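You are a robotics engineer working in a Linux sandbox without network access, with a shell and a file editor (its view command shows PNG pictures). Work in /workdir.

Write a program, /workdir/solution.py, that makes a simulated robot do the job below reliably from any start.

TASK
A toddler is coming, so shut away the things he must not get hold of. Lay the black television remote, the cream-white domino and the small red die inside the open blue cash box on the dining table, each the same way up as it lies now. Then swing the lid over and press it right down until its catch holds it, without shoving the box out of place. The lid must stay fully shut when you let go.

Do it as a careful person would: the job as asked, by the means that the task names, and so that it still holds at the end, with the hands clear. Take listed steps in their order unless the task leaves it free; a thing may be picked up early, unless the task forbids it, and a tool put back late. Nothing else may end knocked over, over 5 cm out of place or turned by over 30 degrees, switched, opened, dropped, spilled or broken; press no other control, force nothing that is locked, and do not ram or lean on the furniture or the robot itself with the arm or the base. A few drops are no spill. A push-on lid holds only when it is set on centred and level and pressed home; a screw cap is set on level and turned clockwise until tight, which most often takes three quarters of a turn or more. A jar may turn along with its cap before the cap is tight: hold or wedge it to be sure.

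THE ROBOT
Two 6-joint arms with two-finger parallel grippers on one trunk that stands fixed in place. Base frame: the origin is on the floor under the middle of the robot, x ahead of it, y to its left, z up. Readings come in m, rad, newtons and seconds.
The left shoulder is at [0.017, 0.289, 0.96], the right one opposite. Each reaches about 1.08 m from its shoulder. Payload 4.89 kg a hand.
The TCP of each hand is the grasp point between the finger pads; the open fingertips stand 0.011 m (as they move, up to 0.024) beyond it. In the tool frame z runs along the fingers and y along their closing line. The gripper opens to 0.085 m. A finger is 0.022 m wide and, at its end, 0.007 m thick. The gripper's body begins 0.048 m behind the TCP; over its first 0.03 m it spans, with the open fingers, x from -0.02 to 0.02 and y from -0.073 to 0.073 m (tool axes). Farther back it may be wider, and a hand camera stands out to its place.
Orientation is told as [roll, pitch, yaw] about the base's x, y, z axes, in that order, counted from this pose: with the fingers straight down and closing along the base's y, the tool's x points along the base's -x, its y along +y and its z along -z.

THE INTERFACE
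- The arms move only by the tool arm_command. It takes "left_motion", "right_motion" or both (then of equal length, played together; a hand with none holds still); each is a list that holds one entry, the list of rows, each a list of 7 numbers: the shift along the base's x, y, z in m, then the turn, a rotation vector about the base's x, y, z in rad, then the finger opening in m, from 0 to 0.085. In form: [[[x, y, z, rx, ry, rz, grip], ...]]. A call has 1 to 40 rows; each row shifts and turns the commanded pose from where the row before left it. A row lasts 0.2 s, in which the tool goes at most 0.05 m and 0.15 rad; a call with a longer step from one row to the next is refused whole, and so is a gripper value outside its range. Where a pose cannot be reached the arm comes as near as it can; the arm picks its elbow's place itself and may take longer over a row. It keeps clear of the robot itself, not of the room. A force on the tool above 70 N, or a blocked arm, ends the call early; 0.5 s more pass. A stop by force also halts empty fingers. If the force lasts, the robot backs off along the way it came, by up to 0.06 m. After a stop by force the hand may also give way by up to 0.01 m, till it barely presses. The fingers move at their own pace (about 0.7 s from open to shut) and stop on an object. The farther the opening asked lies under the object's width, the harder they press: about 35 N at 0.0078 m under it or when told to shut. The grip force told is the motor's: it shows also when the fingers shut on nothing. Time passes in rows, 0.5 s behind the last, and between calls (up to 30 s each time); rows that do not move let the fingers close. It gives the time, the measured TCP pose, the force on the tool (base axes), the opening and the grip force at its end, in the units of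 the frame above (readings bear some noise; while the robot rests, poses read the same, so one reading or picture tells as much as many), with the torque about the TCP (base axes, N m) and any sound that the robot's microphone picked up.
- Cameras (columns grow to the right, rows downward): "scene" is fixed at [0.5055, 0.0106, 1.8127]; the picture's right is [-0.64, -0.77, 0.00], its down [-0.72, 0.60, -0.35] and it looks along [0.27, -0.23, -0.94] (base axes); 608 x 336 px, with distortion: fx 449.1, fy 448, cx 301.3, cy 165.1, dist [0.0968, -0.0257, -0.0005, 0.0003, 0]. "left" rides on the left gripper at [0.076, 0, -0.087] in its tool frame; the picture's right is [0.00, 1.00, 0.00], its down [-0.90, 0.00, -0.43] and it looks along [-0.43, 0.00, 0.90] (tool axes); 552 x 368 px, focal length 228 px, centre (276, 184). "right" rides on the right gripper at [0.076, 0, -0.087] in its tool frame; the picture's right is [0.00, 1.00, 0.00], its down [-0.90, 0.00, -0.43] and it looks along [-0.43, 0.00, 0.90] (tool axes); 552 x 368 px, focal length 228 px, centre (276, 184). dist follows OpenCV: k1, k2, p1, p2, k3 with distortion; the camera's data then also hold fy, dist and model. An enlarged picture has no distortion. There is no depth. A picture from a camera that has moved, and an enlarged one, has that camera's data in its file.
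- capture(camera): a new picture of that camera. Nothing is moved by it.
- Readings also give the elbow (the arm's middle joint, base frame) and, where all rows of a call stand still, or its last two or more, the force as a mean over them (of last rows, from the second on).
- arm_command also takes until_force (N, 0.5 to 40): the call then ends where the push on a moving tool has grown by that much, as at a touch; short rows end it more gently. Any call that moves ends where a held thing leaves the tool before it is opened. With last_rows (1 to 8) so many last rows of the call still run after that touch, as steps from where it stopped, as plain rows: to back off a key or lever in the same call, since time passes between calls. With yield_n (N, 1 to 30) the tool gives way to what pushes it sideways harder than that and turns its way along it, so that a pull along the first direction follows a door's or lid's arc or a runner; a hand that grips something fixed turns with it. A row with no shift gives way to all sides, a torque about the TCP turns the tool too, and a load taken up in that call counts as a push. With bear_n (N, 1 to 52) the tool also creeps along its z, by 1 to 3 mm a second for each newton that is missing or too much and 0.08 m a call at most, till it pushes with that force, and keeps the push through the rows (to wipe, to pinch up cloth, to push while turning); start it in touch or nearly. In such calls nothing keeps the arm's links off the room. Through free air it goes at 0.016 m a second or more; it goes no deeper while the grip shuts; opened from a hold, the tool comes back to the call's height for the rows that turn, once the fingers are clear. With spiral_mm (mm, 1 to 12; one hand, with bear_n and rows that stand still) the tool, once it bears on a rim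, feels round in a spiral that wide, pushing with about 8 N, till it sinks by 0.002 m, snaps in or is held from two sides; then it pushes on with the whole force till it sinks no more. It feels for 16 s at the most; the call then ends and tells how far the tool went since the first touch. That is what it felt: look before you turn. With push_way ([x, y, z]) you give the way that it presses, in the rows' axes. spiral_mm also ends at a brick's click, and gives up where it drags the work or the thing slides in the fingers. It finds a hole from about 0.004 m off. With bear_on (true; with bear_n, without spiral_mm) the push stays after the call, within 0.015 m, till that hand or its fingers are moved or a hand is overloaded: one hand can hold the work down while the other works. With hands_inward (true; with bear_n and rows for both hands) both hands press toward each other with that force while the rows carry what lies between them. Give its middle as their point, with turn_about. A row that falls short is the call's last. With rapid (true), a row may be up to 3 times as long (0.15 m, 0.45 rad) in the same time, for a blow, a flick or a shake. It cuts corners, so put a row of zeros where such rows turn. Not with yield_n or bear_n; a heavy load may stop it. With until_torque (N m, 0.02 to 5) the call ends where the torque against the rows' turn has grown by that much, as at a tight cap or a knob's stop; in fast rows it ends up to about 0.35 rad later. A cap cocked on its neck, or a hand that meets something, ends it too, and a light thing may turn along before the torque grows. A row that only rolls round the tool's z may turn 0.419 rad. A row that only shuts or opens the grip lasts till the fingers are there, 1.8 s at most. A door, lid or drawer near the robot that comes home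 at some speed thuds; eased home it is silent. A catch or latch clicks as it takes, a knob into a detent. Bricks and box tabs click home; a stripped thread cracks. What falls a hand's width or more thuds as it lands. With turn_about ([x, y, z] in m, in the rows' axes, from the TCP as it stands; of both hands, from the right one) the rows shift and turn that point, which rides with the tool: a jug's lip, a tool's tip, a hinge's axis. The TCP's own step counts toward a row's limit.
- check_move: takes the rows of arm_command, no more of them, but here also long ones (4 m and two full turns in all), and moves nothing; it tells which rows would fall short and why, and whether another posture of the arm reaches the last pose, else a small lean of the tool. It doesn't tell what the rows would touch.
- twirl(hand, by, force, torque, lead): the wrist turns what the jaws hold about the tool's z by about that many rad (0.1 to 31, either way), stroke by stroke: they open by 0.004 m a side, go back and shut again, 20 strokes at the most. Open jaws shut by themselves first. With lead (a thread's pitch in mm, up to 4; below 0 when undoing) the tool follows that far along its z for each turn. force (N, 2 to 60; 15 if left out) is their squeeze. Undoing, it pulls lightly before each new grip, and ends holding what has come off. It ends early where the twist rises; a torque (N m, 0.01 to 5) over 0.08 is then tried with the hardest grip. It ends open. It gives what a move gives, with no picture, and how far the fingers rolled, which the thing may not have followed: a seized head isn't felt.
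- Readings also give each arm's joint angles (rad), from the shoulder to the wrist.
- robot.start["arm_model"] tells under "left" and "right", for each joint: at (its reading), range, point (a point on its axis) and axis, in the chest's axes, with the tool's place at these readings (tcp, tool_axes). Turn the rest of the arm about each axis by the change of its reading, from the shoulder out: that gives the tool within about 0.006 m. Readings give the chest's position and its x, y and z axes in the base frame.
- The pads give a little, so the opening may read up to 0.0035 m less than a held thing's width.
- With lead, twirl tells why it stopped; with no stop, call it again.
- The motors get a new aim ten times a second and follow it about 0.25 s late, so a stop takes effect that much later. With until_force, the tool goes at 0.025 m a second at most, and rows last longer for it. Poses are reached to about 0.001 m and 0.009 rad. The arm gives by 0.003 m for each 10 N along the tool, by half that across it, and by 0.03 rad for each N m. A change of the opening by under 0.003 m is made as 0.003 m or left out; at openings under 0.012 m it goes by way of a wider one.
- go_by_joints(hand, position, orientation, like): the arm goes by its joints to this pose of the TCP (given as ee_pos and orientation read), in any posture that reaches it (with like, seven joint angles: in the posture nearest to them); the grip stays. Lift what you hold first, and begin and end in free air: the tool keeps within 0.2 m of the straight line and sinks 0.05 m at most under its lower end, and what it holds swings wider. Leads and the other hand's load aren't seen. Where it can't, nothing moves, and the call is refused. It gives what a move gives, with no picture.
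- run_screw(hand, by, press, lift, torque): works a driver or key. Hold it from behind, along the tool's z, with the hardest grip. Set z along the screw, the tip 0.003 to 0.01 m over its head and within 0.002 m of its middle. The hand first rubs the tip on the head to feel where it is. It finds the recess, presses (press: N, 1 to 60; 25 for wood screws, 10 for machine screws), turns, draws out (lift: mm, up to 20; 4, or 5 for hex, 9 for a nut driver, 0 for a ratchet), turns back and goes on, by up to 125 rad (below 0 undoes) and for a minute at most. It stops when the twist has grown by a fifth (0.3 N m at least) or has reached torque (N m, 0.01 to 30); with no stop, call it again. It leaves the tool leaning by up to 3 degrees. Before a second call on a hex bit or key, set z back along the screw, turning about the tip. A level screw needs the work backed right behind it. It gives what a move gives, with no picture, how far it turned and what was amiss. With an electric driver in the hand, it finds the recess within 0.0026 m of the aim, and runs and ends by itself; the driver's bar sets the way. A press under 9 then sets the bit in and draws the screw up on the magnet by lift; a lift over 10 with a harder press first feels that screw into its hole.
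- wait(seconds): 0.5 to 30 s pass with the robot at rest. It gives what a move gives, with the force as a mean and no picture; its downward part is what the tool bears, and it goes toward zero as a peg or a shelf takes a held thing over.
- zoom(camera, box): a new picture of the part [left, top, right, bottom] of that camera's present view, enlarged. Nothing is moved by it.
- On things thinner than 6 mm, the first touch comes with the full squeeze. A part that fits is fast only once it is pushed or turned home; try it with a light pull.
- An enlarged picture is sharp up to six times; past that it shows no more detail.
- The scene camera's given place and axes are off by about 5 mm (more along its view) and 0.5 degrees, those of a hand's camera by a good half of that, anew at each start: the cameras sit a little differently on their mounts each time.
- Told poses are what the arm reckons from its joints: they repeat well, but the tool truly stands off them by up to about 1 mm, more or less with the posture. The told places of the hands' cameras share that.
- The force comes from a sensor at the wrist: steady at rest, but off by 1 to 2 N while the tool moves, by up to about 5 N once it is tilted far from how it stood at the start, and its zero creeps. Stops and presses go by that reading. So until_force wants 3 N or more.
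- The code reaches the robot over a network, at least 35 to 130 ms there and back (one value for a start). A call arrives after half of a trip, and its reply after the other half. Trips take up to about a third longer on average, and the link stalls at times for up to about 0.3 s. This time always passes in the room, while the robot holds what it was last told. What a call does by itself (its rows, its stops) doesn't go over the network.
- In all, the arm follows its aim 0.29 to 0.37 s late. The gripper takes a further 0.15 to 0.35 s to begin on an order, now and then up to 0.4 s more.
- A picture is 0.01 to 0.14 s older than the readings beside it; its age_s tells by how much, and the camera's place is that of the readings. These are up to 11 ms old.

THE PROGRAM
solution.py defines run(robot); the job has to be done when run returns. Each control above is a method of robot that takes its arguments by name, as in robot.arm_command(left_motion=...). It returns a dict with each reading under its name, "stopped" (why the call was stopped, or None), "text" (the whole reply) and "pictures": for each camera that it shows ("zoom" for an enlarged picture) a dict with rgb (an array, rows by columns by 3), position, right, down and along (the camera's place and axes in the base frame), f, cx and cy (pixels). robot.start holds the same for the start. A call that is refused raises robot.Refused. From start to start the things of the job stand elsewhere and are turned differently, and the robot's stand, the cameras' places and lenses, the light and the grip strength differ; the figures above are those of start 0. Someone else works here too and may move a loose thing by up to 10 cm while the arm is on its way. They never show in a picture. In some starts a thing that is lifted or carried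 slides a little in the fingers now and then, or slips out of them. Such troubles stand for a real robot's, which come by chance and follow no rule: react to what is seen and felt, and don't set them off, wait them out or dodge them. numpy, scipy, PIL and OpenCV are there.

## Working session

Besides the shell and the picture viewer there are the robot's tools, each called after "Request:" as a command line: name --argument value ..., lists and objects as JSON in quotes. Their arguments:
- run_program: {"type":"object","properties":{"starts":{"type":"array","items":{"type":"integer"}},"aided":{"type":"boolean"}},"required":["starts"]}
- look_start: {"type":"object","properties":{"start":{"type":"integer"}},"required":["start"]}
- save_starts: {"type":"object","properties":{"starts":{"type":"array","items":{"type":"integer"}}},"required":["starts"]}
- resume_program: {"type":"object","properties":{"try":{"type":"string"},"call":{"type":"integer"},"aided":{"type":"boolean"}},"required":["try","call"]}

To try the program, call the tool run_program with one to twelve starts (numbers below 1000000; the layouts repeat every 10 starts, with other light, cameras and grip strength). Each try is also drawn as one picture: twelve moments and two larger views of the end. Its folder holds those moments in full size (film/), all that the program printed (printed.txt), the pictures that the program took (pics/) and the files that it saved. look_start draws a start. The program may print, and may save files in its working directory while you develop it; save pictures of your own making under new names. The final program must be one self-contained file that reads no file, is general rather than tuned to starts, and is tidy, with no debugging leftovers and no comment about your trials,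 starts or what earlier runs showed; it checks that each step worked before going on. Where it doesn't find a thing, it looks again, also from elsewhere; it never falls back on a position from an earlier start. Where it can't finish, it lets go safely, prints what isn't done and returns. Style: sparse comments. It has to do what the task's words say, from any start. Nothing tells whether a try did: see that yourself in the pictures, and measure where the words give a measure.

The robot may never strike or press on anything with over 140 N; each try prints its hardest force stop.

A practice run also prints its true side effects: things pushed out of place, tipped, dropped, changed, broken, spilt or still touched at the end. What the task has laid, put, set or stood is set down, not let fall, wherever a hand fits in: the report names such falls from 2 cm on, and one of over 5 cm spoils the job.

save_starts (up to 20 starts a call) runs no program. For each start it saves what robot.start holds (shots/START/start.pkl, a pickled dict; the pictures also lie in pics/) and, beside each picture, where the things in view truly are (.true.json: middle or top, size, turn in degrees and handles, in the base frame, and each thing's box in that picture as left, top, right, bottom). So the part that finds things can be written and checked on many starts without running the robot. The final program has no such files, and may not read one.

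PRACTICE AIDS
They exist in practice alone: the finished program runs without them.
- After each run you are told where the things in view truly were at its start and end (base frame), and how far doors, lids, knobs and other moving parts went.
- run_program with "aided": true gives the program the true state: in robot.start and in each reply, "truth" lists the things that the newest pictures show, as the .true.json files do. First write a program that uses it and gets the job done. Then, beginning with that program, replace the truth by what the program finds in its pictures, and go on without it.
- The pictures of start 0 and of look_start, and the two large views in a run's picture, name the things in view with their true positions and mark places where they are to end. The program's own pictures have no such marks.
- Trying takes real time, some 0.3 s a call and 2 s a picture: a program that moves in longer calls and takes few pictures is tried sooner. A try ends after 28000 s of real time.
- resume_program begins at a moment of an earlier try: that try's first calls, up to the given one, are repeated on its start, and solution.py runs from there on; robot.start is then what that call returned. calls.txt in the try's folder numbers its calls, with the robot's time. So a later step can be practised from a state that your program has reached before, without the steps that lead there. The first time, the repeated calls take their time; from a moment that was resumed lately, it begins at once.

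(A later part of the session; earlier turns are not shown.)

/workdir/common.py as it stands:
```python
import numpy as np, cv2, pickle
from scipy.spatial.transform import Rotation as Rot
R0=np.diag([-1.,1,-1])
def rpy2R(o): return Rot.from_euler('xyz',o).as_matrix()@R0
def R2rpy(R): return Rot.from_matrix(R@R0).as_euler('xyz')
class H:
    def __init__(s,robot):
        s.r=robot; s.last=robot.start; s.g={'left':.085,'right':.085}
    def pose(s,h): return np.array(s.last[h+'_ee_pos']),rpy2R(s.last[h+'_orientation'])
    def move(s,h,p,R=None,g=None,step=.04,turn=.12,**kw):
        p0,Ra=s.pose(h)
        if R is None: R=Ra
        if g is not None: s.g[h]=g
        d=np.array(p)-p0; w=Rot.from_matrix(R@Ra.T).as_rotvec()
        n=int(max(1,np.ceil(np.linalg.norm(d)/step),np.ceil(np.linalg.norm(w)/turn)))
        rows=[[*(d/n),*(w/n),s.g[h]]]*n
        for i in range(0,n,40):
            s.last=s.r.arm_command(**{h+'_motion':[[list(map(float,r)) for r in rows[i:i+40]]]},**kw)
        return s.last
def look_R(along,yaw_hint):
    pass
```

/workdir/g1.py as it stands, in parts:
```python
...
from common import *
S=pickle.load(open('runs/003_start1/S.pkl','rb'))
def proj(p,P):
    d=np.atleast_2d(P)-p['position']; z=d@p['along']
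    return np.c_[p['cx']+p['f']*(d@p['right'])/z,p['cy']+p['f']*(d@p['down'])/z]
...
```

View /workdir/v/m.png

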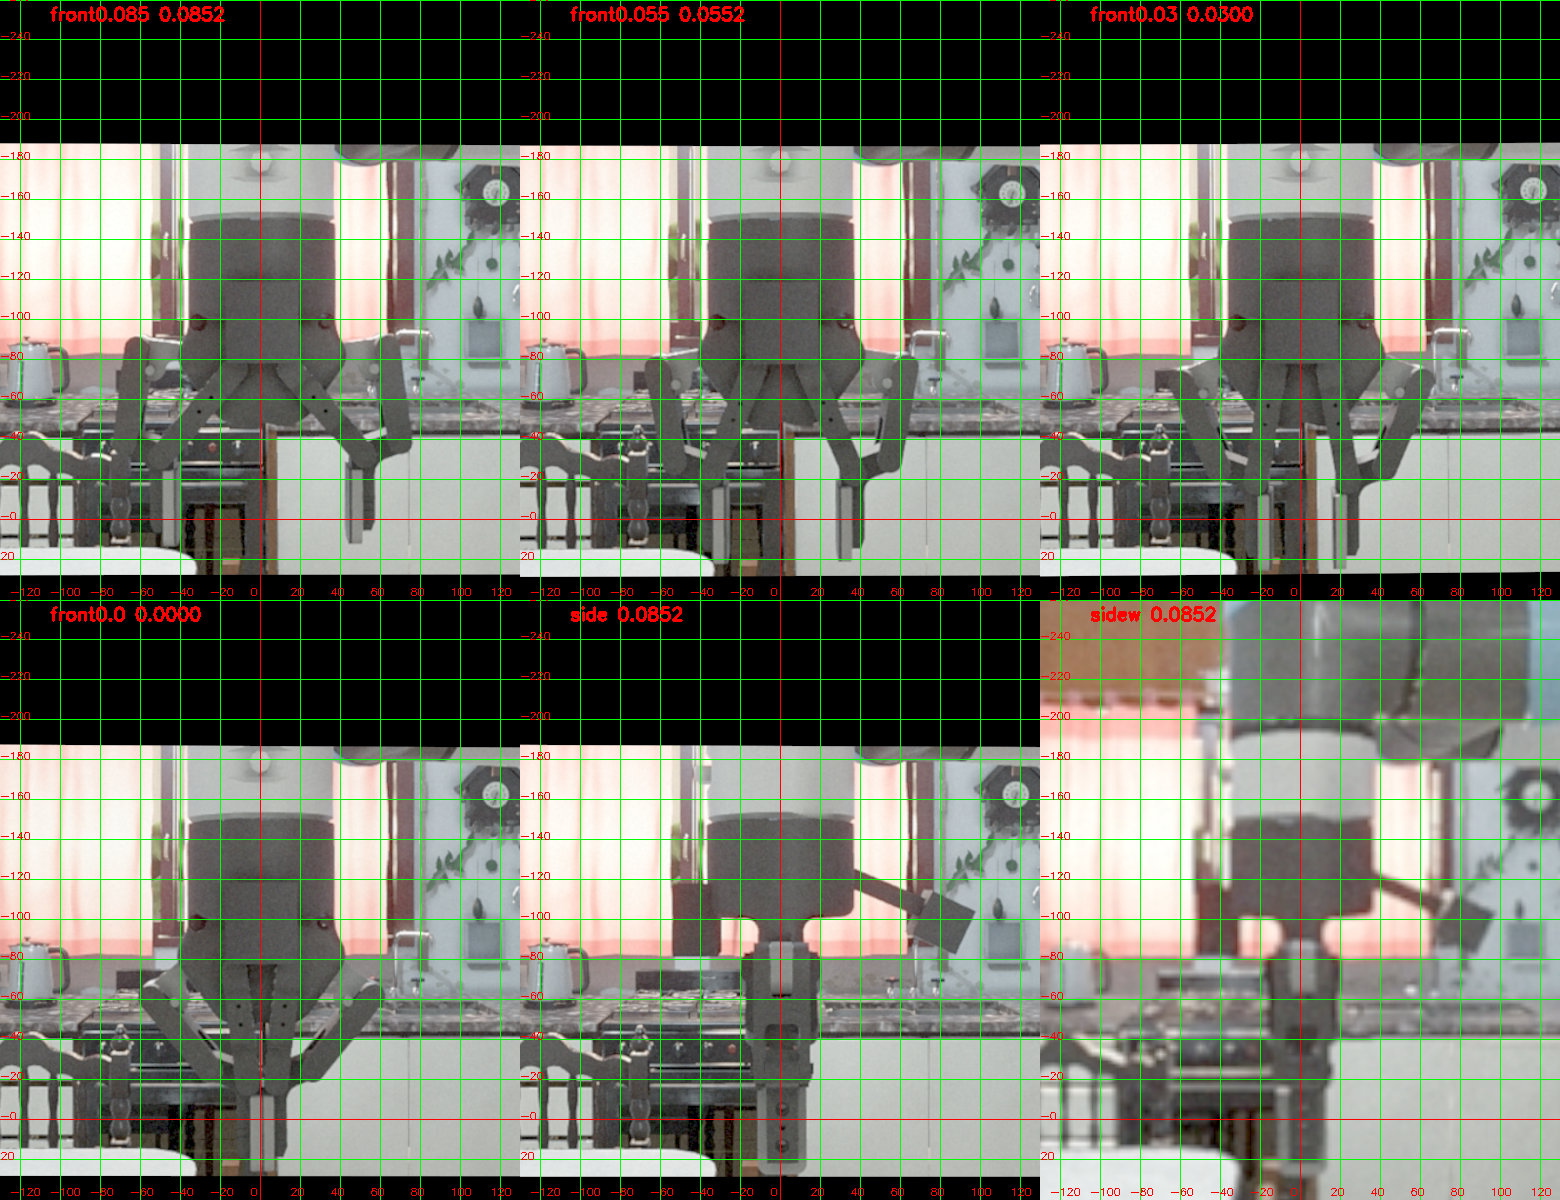

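```bash
cd /workdir; cat > g2.py <<'E'
import pickle,cv2,numpy as np
from common import *
S=pickle.load(open('runs/003_start1/S.pkl','rb'))
def proj(p,P):
    d=np.atleast_2d(P)-p['position']; z=d@p['along']
    return np.c_[p['cx']+p['f']*(d@p['right'])/z,p['cy']+p['f']*(d@p['down'])/z]
def boxedges(lo,hi,T=lambda x:x):
    c=np.array([[x,y,z] for x in (lo[0],hi[0]) for y in (lo[1],hi[1]) for z in (lo[2],hi[2])])
    return [(T(c[i]),T(c[j])) for i in range(8) for j in range(i) if bin(i^j).count('1')==1]
a=np.radians(105); piv=np.array([.88,-.116,.844])
def T(v): return piv+np.array([v[0],v[1]*np.cos(a)-v[2]*np.sin(a),v[1]*np.sin(a)+v[2]*np.cos(a)])
E=boxedges([.88-.125,-.03-.084,.79],[.88+.125,-.03+.084,.843])+boxedges([-.125,.002,0],[.125,.170,.022],T)
ims=[]
for k in ['d','b','bz','bz2','b2','c','t','frontw']:
    p=S[k]; im=p['rgb'][:,:,::-1].copy(); s=1.2; im=cv2.resize(im,None,fx=s,fy=s,interpolation=cv2.INTER_CUBIC); im=(255*(im/255.)**0.7).astype(np.uint8)
    for A,B in E:
        P=np.linspace(A,B,12); 
        if ((P-p['position'])@p['along']).min()<.02: continue
        for u in proj(p,P)*s: cv2.circle(im,(int(u[0]),int(u[1])),1,(0,255,255),-1)
    cv2.putText(im,k,(5,20),0,.7,(0,0,255),2); ims.append(im)
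ims.append(ims[0]*0)
cv2.imwrite('v/m.png',np.vstack([np.hstack(ims[i:i+3]) for i in (0,3,6)]))
E
python3 g2.py
```

```text
(no output)
```

View /workdir/v/m.png

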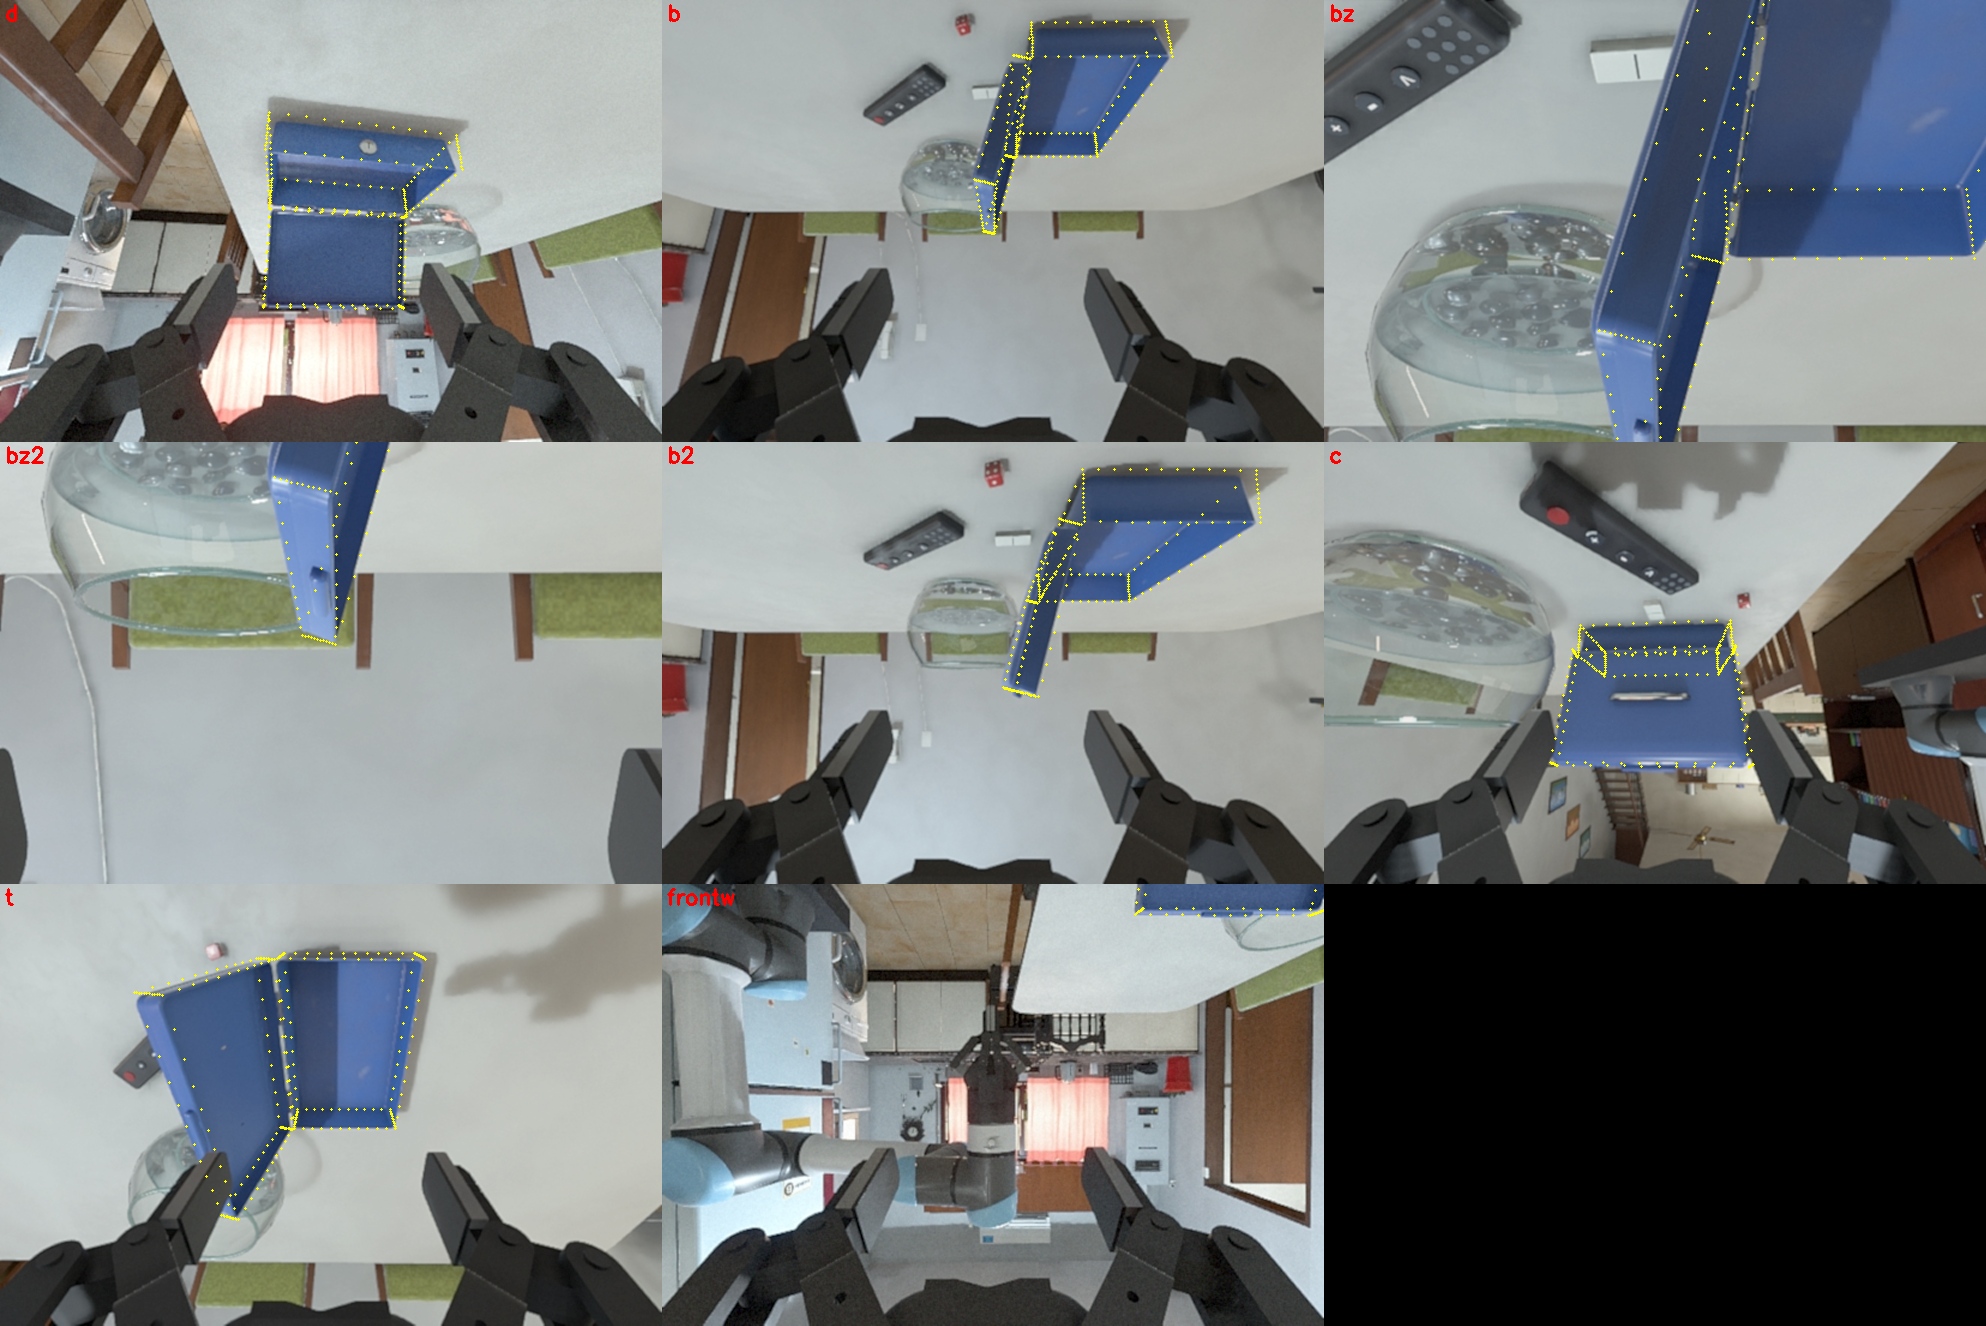

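```bash
cd /workdir; cat > exp3.py <<'E'
def run(robot):
    h=H(robot); d=np.radians
    def ang():
        r=robot.capture(camera='scene')
        return [t['now'] for t in r['truth'] if t['name']=='cash box lid']
    def rep(tag):
        r=h.last; print(tag,r['right_ee_pos'],r['right_ft_force'],r['stopped'],ang(),[ (k,v) for k,v in r.items() if 'sound' in k or 'hear' in k or 'micro' in k])
    piv=np.array([.82,-.116,.844])
    R=rpy2R([0,d(-20),0])
    h.move('right',[0.7,-0.25,1.12],R)
    h.move('right',[0.81,-0.165,1.06],R)
    def pt(a,r=0.16,t=0.011): return piv+np.array([0,r*np.cos(a)-t*np.sin(a),r*np.sin(a)+t*np.cos(a)])
    h.move('right',pt(d(105)),R,step=.01); rep('on')
    for a in range(100,45,-5):
        h.move('right',pt(d(a)),R,step=.005); h.last=robot.wait(seconds=1); rep(a)
    h.move('right',pt(d(50))+[0,0.0,0.08],R,step=.005); rep('off'); print(h.last['text'][-400:])
    h.last=robot.wait(seconds=2); rep('w')
    h.move('right',[0.82,0.03,0.93],R,g=0); rep('x')
    r=h.move('right',[0.82,0.03,0.87],R,step=.002,until_force=3); rep('touch')
    for i in range(16):
        p,_=h.pose('right')
        h.last=robot.arm_command(right_motion=[[[0,0,-0.001,0,0,0,0]]*2]); rep(i)
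        if 'click' in h.last['text']: print(h.last['text'][-300:]); print(h.last.keys())
        if abs(h.last['right_ft_force'][2])>45: break
    h.move('right',[0.8,0.0,1.0],R); rep('end')
    robot.capture(camera='right')
E
cat common.py exp3.py > solution.py
```

```text
(no output)
```

Request:
run_program --starts '[1]' --aided true

```text
start 1: the program ran to its end; ended at 69 s after 76 calls; force stops 0; side effects: none; picture: runs/004_start1/film.png
truly, at the start (base frame, m): television remote middle [0.884, -0.318, 0.799], turned -53.0 degrees; cash box top [0.88, -0.03, 0.794], turned 180.0 degrees; domino middle [0.872, -0.171, 0.794], turned -85.0 degrees; dice middle [0.752, -0.197, 0.798], turned 18.0 degrees; cash box lid middle [0.88, -0.16, 0.924], turned to 105.0 degrees (shut 0.0, open 105.0)
truly, at the end (base frame, m): television remote middle [0.884, -0.318, 0.799], turned -53.0 degrees; cash box top [0.88, -0.031, 0.794], turned -180.0 degrees; domino middle [0.872, -0.171, 0.794], turned -85.0 degrees; dice middle [0.752, -0.197, 0.798], turned 18.0 degrees; cash box lid middle [0.88, -0.028, 0.866], turned to -0.0 degrees (shut 0.0, open 105.0); cash box middle [0.88, -0.031, 0.817], turned -180.0 degrees; television remote volume key middle [0.865, -0.294, 0.81], slid to -0.0 (shut 0.0, open 0.002); television remote channel down key middle [0.885, -0.32, 0.81], slid to -0.0 (shut 0.0, open 0.002); television remote channel up key middle [0.905, -0.346, 0.81], slid to -0.0 (shut 0.0, open 0.002); glass bowl middle [1.11, -0.26, 0.874], turned 180.0 degrees; television remote power key middle [0.925, -0.373, 0.81], slid to -0.0 (shut 0.0, open 0.002)
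truly, parts that move: cash box lid turns from 0 (shut) to 105 (open) degrees: 105 at the start, -0 to 105 on the way, -0 at the end; television remote volume key slides from 0 (shut) to 2 (open) mm: -0 at the start, -0 to -0 on the way, -0 at the end; television remote channel down key slides from 0 (shut) to 2 (open) mm: -0 at the start, -0 to -0 on the way, -0 at the end; television remote channel up key slides from 0 (shut) to 2 (open) mm: -0 at the start, -0 to -0 on the way, -0 at the end; television remote power key slides from 0 (shut) to 2 (open) mm: -0 at the start, -0 to -0 on the way, -0 at the end
on [0.82, -0.1684, 0.9952] [0.6, -0.5, -0.1] None [105.0] []
100 [0.8207, -0.1548, 0.9998] [0.8, -0.9, -0.5] None [105.0] []
95 [0.8199, -0.1412, 1.003] [0.8, -2.3, 0.6] None [104.4] []
90 [0.8191, -0.1267, 1.0036] [0.5, -2.0, -0.2] None [99.1] []
85 [0.8207, -0.1131, 1.0042] [0.3, -1.6, -0.5] None [94.1] []
80 [0.8197, -0.0987, 1.0033] [0.6, -1.2, -0.2] None [88.9] []
75 [0.8205, -0.0853, 1.0017] [0.6, -0.8, 0.2] None [83.5] []
70 [0.8196, -0.0714, 0.9984] [0.1, -0.5, 0.2] None [77.7] []
65 [0.8201, -0.0584, 0.9938] [0.1, 0.9, 0.9] None [53.8] []
60 [0.8197, -0.0455, 0.9873] [0.5, -1.1, -0.2] None [-0.0] []
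55 [0.8202, -0.0335, 0.9815] [0.1, -0.5, -0.1] None [-0.0] []
50 [0.8199, -0.0219, 0.9742] [0.6, -0.7, 0.3] None [-0.0] []
off [0.82, -0.0217, 1.0541] [0.8, -0.6, -0.7] None [-0.0] []
.349, 0.003]
right_ft_force: [0.8, -0.6, -0.7]
right_moment: [0.1, 0.06, 0.04]
right_grip_width: 0.0852
right_grasp_force: 0.0
right_joint angles: [0.361, 0.747, 0.0, 0.883, 1.957, 1.696, 0.339]
right_elbow: [0.3271, -0.311, 1.272]
right joints allow a turn about the tool's z of: [2.618, -3.316]
chest position: [-0.0, -0.0001, 0.9599]
chest axes: [[1.0, 0.0, 0.0], [0.0, 1.0, 0.0], [0.0, 0.0, 1.0]]
w [0.82, -0.0217, 1.054] [1.0, -0.6, -0.5] None [-0.0] []
x [0.8204, 0.0301, 0.9299] [0.4, -0.5, 0.4] None [-0.0] []
touch [0.82, 0.0301, 0.8992] [0.8, -0.2, 1.4] stopped in row 18 (right hand): the force on the tool changed by as much as was asked; the commanded pose now lies on the row's line, as far along as the tool got [-0.0] []
0 [0.82, 0.0301, 0.8991] [0.6, -0.5, 4.1] None [-0.0] []
1 [0.82, 0.0301, 0.8991] [0.4, -0.9, 7.6] None [-0.0] []
2 [0.8199, 0.0301, 0.8991] [-0.2, -1.2, 10.7] None [-0.0] []
3 [0.8199, 0.0301, 0.8991] [-0.6, -1.4, 13.9] None [-0.0] []
4 [0.8199, 0.0301, 0.899] [-1.2, -2.0, 16.9] None [-0.0] []
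5 [0.8198, 0.0301, 0.899] [-1.9, -2.4, 19.9] None [-0.0] []
6 [0.8198, 0.03, 0.899] [-2.6, -2.8, 23.2] None [-0.0] []
7 [0.8198, 0.03, 0.899] [-2.9, -3.3, 26.1] None [-0.0] []
8 [0.8197, 0.03, 0.899] [-3.6, -3.6, 29.3] None [-0.0] []
9 [0.8197, 0.03, 0.8989] [-4.2, -4.0, 32.3] None [-0.0] []
10 [0.8197, 0.03, 0.8989] [-4.5, -4.5, 35.4] None [-0.0] []
11 [0.8197, 0.03, 0.8989] [-5.2, -5.0, 38.6] None [-0.0] []
12 [0.8196, 0.03, 0.8989] [-5.4, -5.1, 41.9] None [-0.0] []
13 [0.8196, 0.03, 0.8989] [-6.0, -5.5, 45.1] None [-0.0] []
end [0.8007, 0.0004, 0.9717] [0.6, -0.5, -0.1] None [-0.0] []
```

```bash
cd /workdir; grep -v -E "arm_command$|capture$|wait$" runs/004_start1/calls.txt; ls runs/004_start1/film | head -20; cat runs/004_start1/printed.txt | wc -l
```

```text
00_0s.png
01_9s.png
02_17s.png
03_26s.png
04_35s.png
05_44s.png
06_52s.png
07_56s.png
08_59s.png
09_63s.png
10_66s.png
11_69s.png
41
```

View /workdir/runs/004_start1/film.png

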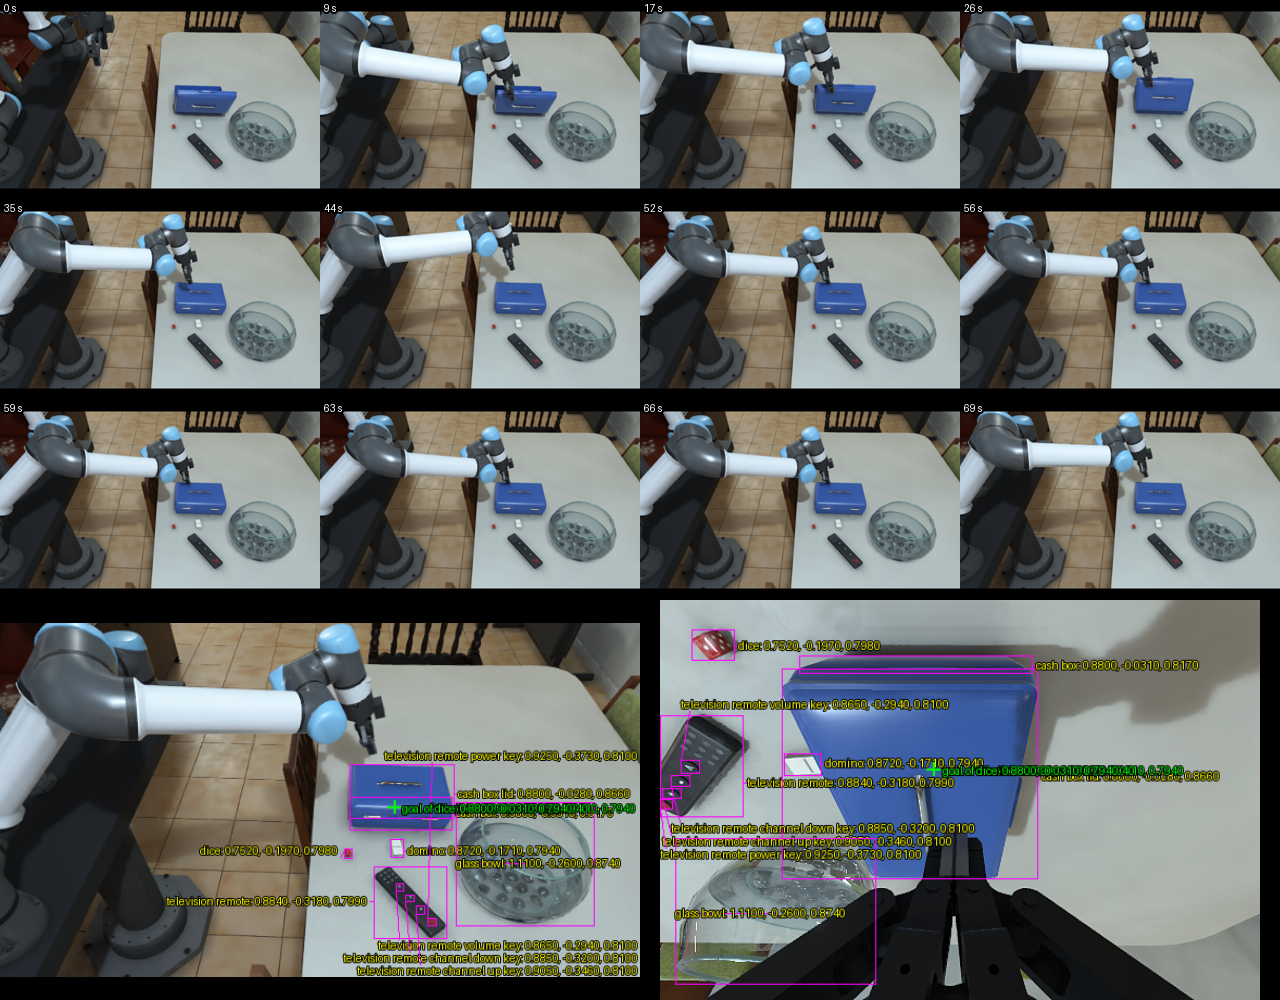

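```bash
cd /workdir; cat > g3.py <<'E'
import pickle,cv2,numpy as np
def ray(p,u,v):
    if 'dist' in p:
        K=np.array([[p['f'],0,p['cx']],[0,p['fy'],p['cy']],[0,0,1]]); x,y=cv2.undistortPoints(np.array([[[u,v]]],float),K,p['dist'])[0,0]
    else: x,y=(u-p['cx'])/p['f'],(v-p['cy'])/p['f']
    d=p['along']+x*p['right']+y*p['down']; return p['position'],d/np.linalg.norm(d)
def tri(rs):
    A=sum(np.eye(3)-np.outer(d,d) for o,d in rs); b=sum((np.eye(3)-np.outer(d,d))@o for o,d in rs); X=np.linalg.solve(A,b); return X,[np.linalg.norm(np.cross(X-o,d)) for o,d in rs]
P=lambda s:pickle.load(open(f'shots/{s}/start.pkl','rb'))['pictures']
print(tri([ray(P(2)['scene'],472,230),ray(P(2)['right'],222,121),ray(P(12)['scene'],470,229)]))
print(tri([ray(P(9)['scene'],493,264),ray(P(9)['right'],204,137),ray(P(19)['scene'],491,297)]))
def proj(p,X):
    d=X-p['position']; z=d@p['along']; x=d@p['right']/z; y=d@p['down']/z
    if 'dist' in p:
        k1,k2,p1,p2,k3=p['dist']; r=x*x+y*y; g=1+r*(k1+r*(k2+r*k3)); x,y=x*g+2*p1*x*y+p2*(r+2*x*x),y*g+p1*(r+2*y*y)+2*p2*x*y
    return p['cx']+p['f']*x,p['cy']+p.get('fy',p['f'])*y
ims=[]
for s in [0,1,2,4,5,6,7,8,9,3]:
    p=P(s)['scene' if s!=3 else 'right']
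    X,Y=np.meshgrid(np.arange(1.35,0.5,-.002),np.arange(.1,-.7,-.002),indexing='ij')
    u,v=proj(p,np.dstack([X,Y,X*0+.79]))
    im=cv2.remap(p['rgb'][:,:,::-1].copy(),u.astype('f'),v.astype('f'),1)
    for x in np.arange(.6,1.31,.1): i=int((1.35-x)/.002); cv2.line(im,(0,i),(400,i),(0,200,0),1); cv2.putText(im,'%.1f'%x,(0,i),0,.4,(0,0,255))
    for y in np.arange(-.6,.01,.1): i=int((.1-y)/.002); cv2.line(im,(i,0),(i,425),(0,200,0),1); cv2.putText(im,'%.1f'%y,(i,10),0,.4,(0,0,255))
    cv2.putText(im,str(s),(360,40),0,.8,(0,0,255),2); ims.append(im)
cv2.imwrite('v/m.png',np.vstack([np.hstack(ims[:5]),np.hstack(ims[5:])]))
E
python3 g3.py
```

```text
(array([ 0.59520675, -0.53473321,  0.88013351]), [np.float64(0.0043550388043268416), np.float64(0.001632263145474648), np.float64(0.004445508964913001)])
(array([ 0.59442438, -0.58617564,  0.88359083]), [np.float64(0.004086576844782381), np.float64(0.0012020774344881234), np.float64(0.004583090664791919)])
```

View /workdir/v/m.png

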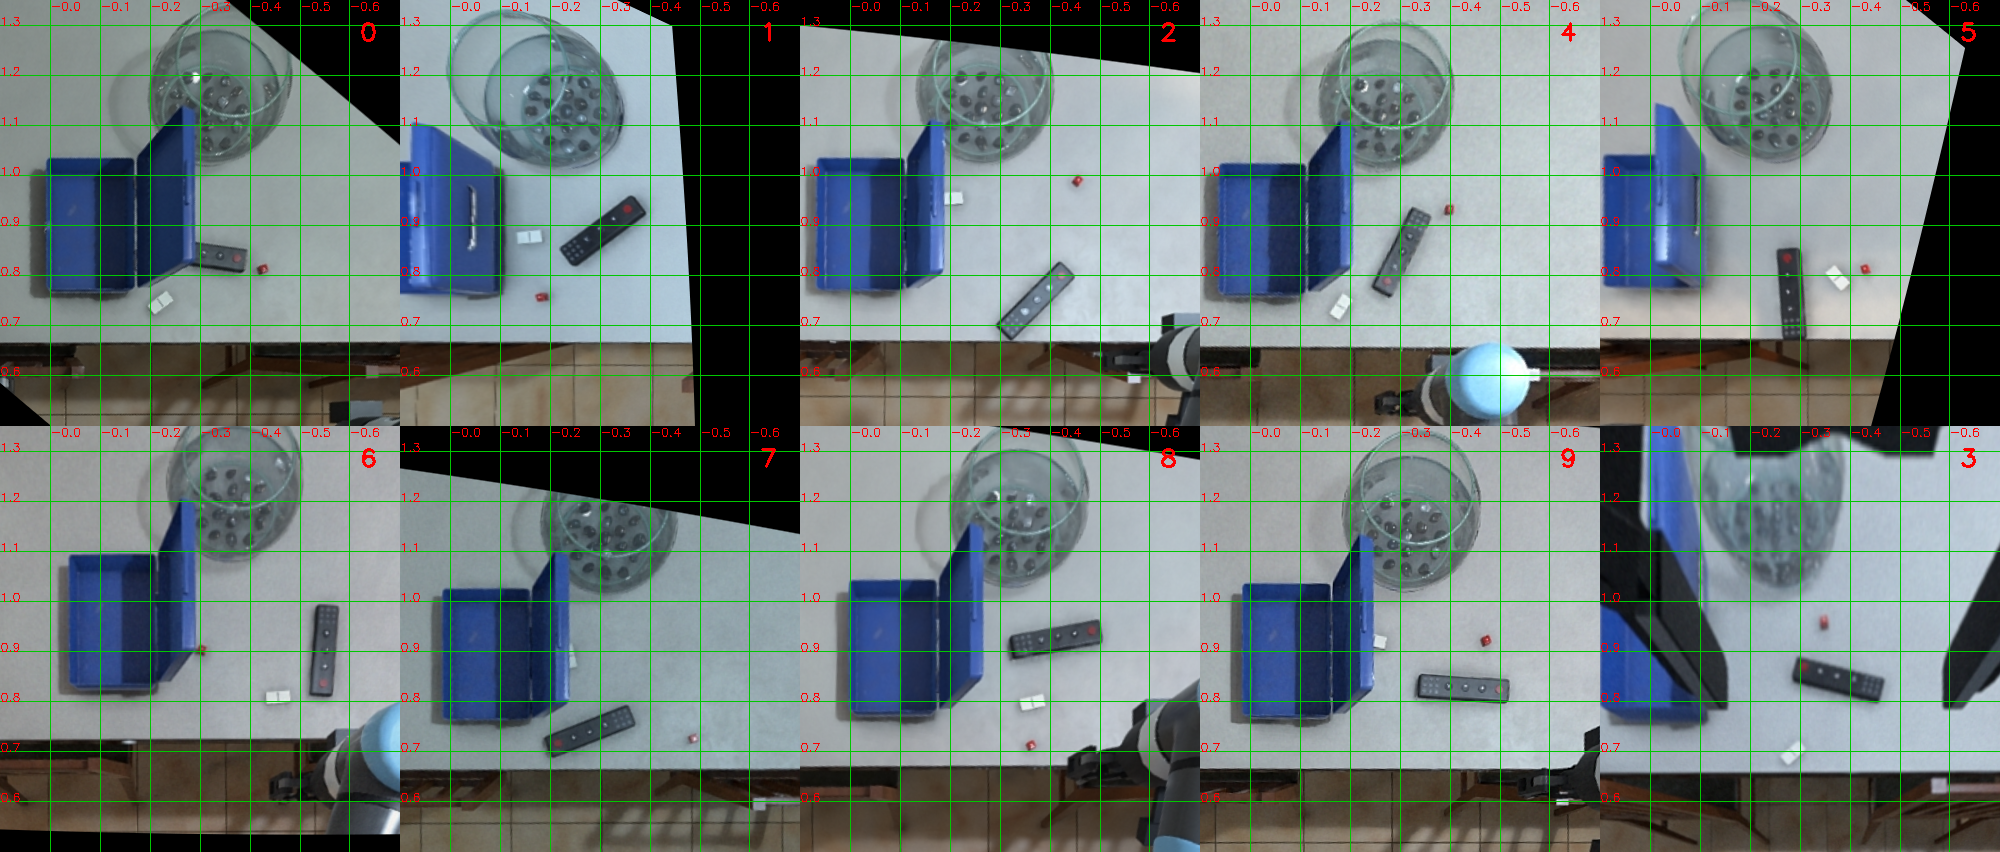

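```bash
cd /workdir; mkdir -p src; cat > src/a_geom.py <<'E'
"""Shut the remote, the domino and the die away in the cash box."""
from dataclasses import dataclass, replace

import cv2
import numpy as np
from scipy.optimize import least_squares, minimize
from scipy.spatial.transform import Rotation

SIZES = {"remote": (0.18, 0.046, 0.018), "domino": (0.048, 0.024, 0.009), "die": (0.016, 0.016, 0.016)}

# The cash box in its own frame: origin under its middle, x along the hinge, y toward the lock.
BOX_HALF = np.array([0.125, 0.084])
INNER_HALF = np.array([0.118, 0.077])
RIM, FLOOR = 0.053, 0.004
HINGE = np.array([0.0, -0.086, 0.054])
LID_LENGTH, LID_THICK = 0.170, 0.028
LID_OPEN = np.radians(105)

BOWL_RADIUS, BOWL_MIDDLE = 0.135, 0.075
CHAIR_GAP, CHAIR_RISE = 0.04, 0.105

DOWN = np.diag([-1.0, 1.0, -1.0])
UP = np.array([0.0, 0.0, 1.0])
PAD_HALF = 0.011
WIDE = 0.085


class Trouble(Exception):
    """A step did not go as planned."""


# ---------------------------------------------------------------- geometry

def turn(vector):
    return Rotation.from_rotvec(vector).as_matrix()


def about(axis, angle):
    return turn(np.multiply.outer(angle, np.eye(3)[axis]))


def wrap(angle, period=2 * np.pi):
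    return (angle + period / 2) % period - period / 2


def unit(vector):
    return vector / (np.linalg.norm(vector, axis=-1, keepdims=True) + 1e-12)


def axes_of(pose):
    """Tool axes of poses given as x, y, z, lean about x, lean about y, yaw."""
    pose = np.asarray(pose, float)
    return turn(pose[..., 3:] * [1, 1, 0]) @ about(2, pose[..., 5]) @ DOWN


def pose_of(place, axes):
    along = axes[..., 2]
    lean = unit(np.cross(-UP, along)) * np.arccos(np.clip(-along[..., 2:], -1, 1))
    flat = turn(-lean) @ axes @ DOWN
    yaw = np.arctan2(flat[..., 1:2, 0], flat[..., 0:1, 0])
    return np.concatenate([place, lean[..., :2], yaw], axis=-1)


def shifted(pose, shift):
    shift = np.asarray(shift, float)
    return pose + np.concatenate([shift, np.zeros_like(shift)], axis=-1)


def corners(low, high):
    return np.array([[x, y, z] for z in (low[2], high[2])
                     for x, y in ((low[0], low[1]), (high[0], low[1]), (high[0], high[1]), (low[0], high[1]))])


@dataclass
class Solid:
    middle: np.ndarray
    axes: np.ndarray
    half: np.ndarray
    radius: float = 0.0

    def distance(self, points):
        x, y, z = np.abs(self.axes.T @ (points - self.middle).reshape(-1, 3).T) - self.half[:, None]
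        outside = np.sqrt(np.maximum(x, 0) ** 2 + np.maximum(y, 0) ** 2 + np.maximum(z, 0) ** 2)
        inside = np.minimum(np.maximum(np.maximum(x, y), z), 0)
        return (outside + inside - self.radius).reshape(points.shape[:-1])


def block(origin, axes, low, high):
    low, high = np.array(low, float), np.array(high, float)
    return Solid(origin + axes @ (low + high) / 2, axes, (high - low) / 2)


@dataclass
class Thing:
    name: str
    foot: np.ndarray
    yaw: float
    size: tuple

    def solid(self):
        length, width, height = self.size
        return block(self.foot, about(2, self.yaw), (-length / 2, -width / 2, 0), (length / 2, width / 2, height))

    def balls(self):
        """Balls (x, y, z, radius) that fill the thing, in its own frame."""
        radius = min(self.size) / 2 * (0.5 if self.name == "die" else 1.0)
        spans = [np.linspace(-s / 2 + radius, s / 2 - radius, int(np.ceil((s - 2 * radius) / 0.016 - 1e-6)) + 1)
                 for s in self.size]
        middles = np.stack(np.meshgrid(*spans), axis=-1).reshape(-1, 3) + UP * self.size[2] / 2
        return np.c_[middles, np.full(len(middles), radius * 1.2)]


@dataclass
class Box:
    foot: np.ndarray
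    yaw: float
    lid: float = LID_OPEN

    @property
    def axes(self):
        return about(2, self.yaw)

    def to_room(self, local):
        return self.foot + np.asarray(local, float) @ self.axes.T

    def to_local(self, points):
        return (points - self.foot) @ self.axes

    def covers(self, point):
        return bool(np.all(np.abs(self.to_local(point)[:2]) < BOX_HALF))

    def walls(self):
        (x, y), (inner_x, inner_y) = BOX_HALF, INNER_HALF
        spans = [((-x, -y), (x, -inner_y)), ((-x, inner_y), (x, y)), ((-x, -y), (-inner_x, y)), ((inner_x, -y), (x, y))]
        return [block(self.foot, self.axes, (*low, 0), (*high, RIM)) for low, high in spans]

    def lid_solids(self):
        hinge, axes = self.to_room(HINGE), self.axes @ about(0, self.lid)
        return [block(hinge, axes, (-BOX_HALF[0], 0, 0), (BOX_HALF[0], LID_LENGTH + 0.005, LID_THICK)),
                block(hinge, axes, (-0.058, 0.078, 0), (0.058, 0.094, LID_THICK + 0.017))]


class World:
    """What is known of the table and of all that stands on and around it."""

    def __init__(self, box):
        self.box = box
        self.things = {}
        self.edge = None
        self.bowl = None

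    @property
    def table(self):
        return self.box.foot[2]

    def support(self, point):
        return self.table + FLOOR * self.box.covers(point)

    def inland(self, points):
        """How far points lie inside the table's near edge."""
        direction, offset = self.edge
        return points @ direction - offset

    def surroundings(self):
        solids = []
        if self.bowl is not None:
            solids.append(Solid(self.bowl + UP * BOWL_MIDDLE, np.eye(3), np.zeros(3), BOWL_RADIUS))
        if self.edge is not None:
            direction, offset = self.edge
            axes = np.c_[direction, np.cross(UP, direction), UP]
            solids.append(block(direction * offset, axes, (-0.12, -2, 0), (-CHAIR_GAP, 2, self.table + CHAIR_RISE)))
        return solids

    def solids(self, without=None):
        things = [thing.solid() for name, thing in self.things.items() if name != without]
        return self.box.walls() + self.box.lid_solids() + self.surroundings() + things


# ---------------------------------------------------------------- the arm's shape and reach

def tip_reach(opening):
    """How far the fingertips stand beyond the TCP."""
    return np.sqrt(0.0575 ** 2 - (opening / 2 - 0.0057) ** 2) - 0.033


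def hand_balls(opening, camera):
    """Balls (x, y, z, radius) that cover the gripper and its camera, in the tool frame."""
    tip, face = tip_reach(opening), opening / 2
    swing = 0.57 - np.arcsin((face - 0.0057) / 0.0575)
    crank = (0.0306 + 0.0318 * np.cos(swing), -0.0835 + 0.0318 * np.sin(swing))
    root, knuckle = (face + 0.007, tip - 0.045), (face + 0.0255, tip - 0.051)
    bars = [((face + 0.0035, tip - 0.003), (face + 0.0035, tip - 0.003), 1, 0.0035, 0.012),
            ((face + 0.0065, tip - 0.012), (face + 0.0065, tip - 0.034), 3, 0.0065, 0.012),
            (root, knuckle, 2, 0.008, 0.015), (knuckle, crank, 5, 0.007, 0.013),
            (root, (0.0132, -0.0775), 4, 0.007, 0.0195)]
    balls = [(sx * (half - radius), sy * y, z, radius) for start, end, count, radius, half in bars
             for y, z in np.linspace(start, end, count) for sx in (-1, 1) for sy in (-1, 1)]
    balls += [(0, 0, -0.068, 0.021), (0, 0.024, -0.085, 0.021), (0, -0.024, -0.085, 0.021)]
    balls += [(0.026 * np.cos(a), 0.026 * np.sin(a), -0.111, 0.014) for a in np.arange(8) * np.pi / 4]
    balls += [(0, 0, z, 0.041) for z in np.arange(-0.135, -0.22, -0.025)]
    balls += [(camera[0] + 0.006, camera[1] + y, camera[2] - 0.011, 0.02) for y in (-0.012, 0.012)]
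    balls += [(0.05, 0, -0.118, 0.012)]
    return np.array(balls)


class Arm:
    """Link places and joint margins of one arm, for many poses at once."""

    def __init__(self, start, hand):
        model = start["arm_model"][hand]
        points, tcp = np.array(model["point"]), np.array(model["tcp"])
        across, along = np.array(model["axis"][1]), np.array(model["tool_axes"])[:, 2]
        flat = points - np.outer(points @ across, across)
        self.base = points[0] + start["chest position"]
        self.upper, self.fore = np.linalg.norm(flat[3] - flat[1]), np.linalg.norm(flat[4] - flat[3])
        self.hand_length = abs((tcp - points[5]) @ along)
        wrist = tcp - unit(tcp - points[6]) * self.hand_length
        self.wrist_length = np.linalg.norm(wrist - points[5])
        self.offset = (wrist - points[0]) @ across
        axes = Rotation.from_euler("xyz", start[hand + "_orientation"]).as_matrix() @ DOWN
        view = start["pictures"][hand]
        self.camera = (view["position"] - np.array(start[hand + "_ee_pos"])) @ axes
        self.camera_axes = axes.T @ np.c_[view["right"], view["down"], view["along"]]

    def posture(self, places, axes):
        """Middles of balls along the wrist and forearm, their radii, and how far each pose overstrains the arm."""
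        along = axes[:, :, 2]
        wrist = places - self.hand_length * along
        x, y = (wrist - self.base)[:, :2].T
        bearing = np.arctan2(y, x) - np.arcsin(np.clip(self.offset / np.hypot(x, y), -1, 1))
        outward = np.c_[np.cos(bearing), np.sin(bearing), 0 * x]
        across = np.cross(UP, outward)
        link = unit(np.cross(along, across))
        knee = wrist - self.wrist_length * link
        reach, rise = ((knee - self.base) * outward).sum(1), knee[:, 2] - self.base[2]
        span = np.hypot(reach, rise)
        cosine = (self.upper ** 2 + span ** 2 - self.fore ** 2) / (2 * self.upper * span)
        slope = (np.arctan2(rise, reach) + np.arccos(np.clip(cosine, -1, 1)))[:, None]
        elbow = self.base + self.upper * (outward * np.cos(slope) + UP * np.sin(slope))
        cuff = knee - self.offset * across
        roll = np.arctan2((axes[:, :, 1] * link).sum(1), (axes[:, :, 1] * np.cross(link, along)).sum(1))
        strain = (np.maximum(span - (self.upper + self.fore - 0.012), 0) + np.maximum(0.35 - span, 0)
                  + 0.1 * np.maximum(np.abs(roll) - 2.5, 0) + 0.1 * np.maximum(np.abs((along * across).sum(1)) - 0.85, 0))
        links = [wrist, (wrist + knee) / 2, knee, (knee + cuff) / 2] + [cuff + (elbow - cuff) * k / 5 for k in range(4)]
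        return np.stack(links, axis=1), np.full(len(links), 0.062), strain

    def judge(self, poses, balls, solids, floor, touching=False):
        """Clearance and strain of each pose. With touching, what is at the fingertips may meet the floor."""
        axes = axes_of(poses)
        links, link_radii, strain = self.posture(poses[:, :3], axes)
        points = np.concatenate([poses[:, None, :3] + balls[:, :3] @ axes.transpose(0, 2, 1), links], axis=1)
        radii = np.r_[balls[:, 3], link_radii]
        gaps = points[..., 2] - floor
        if touching:
            gaps[:, np.flatnonzero((balls[:, 2] > -0.016) | (np.abs(balls[:, 0]) > 0.02) & (balls[:, 2] > -0.075))] = 1.0
        for solid in solids:
            gaps = np.minimum(gaps, solid.distance(points))
        return (gaps - radii).min(1), strain
E
cat > src/b_plan.py <<'E'


# ---------------------------------------------------------------- planning

def shortfall(clearance, wanted):
    return np.maximum(1 - clearance / wanted, 0) ** 2


def line(start, end, step=0.015):
    count = int(np.ceil(max(np.linalg.norm((end - start)[:3]), 0.15 * np.linalg.norm((end - start)[3:])) / step))
    return np.linspace(start, end, max(count, 1) + 1)


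def find_path(arm, world, start, goal, balls, without=None):
    """Waypoints from start to goal, clear of everything; a load is kept low and over the table."""
    solids, loaded = world.solids(without), without is not None
    ends, end_strain = arm.judge(np.array([start, goal]), balls, solids, world.table)
    needed, allowed = min(0.01, ends.min() - 0.002), end_strain.max() + 0.004

    def rate(vias):
        stops = [start, *vias, goal]
        legs = [line(a, b) for a, b in zip(stops, stops[1:])]
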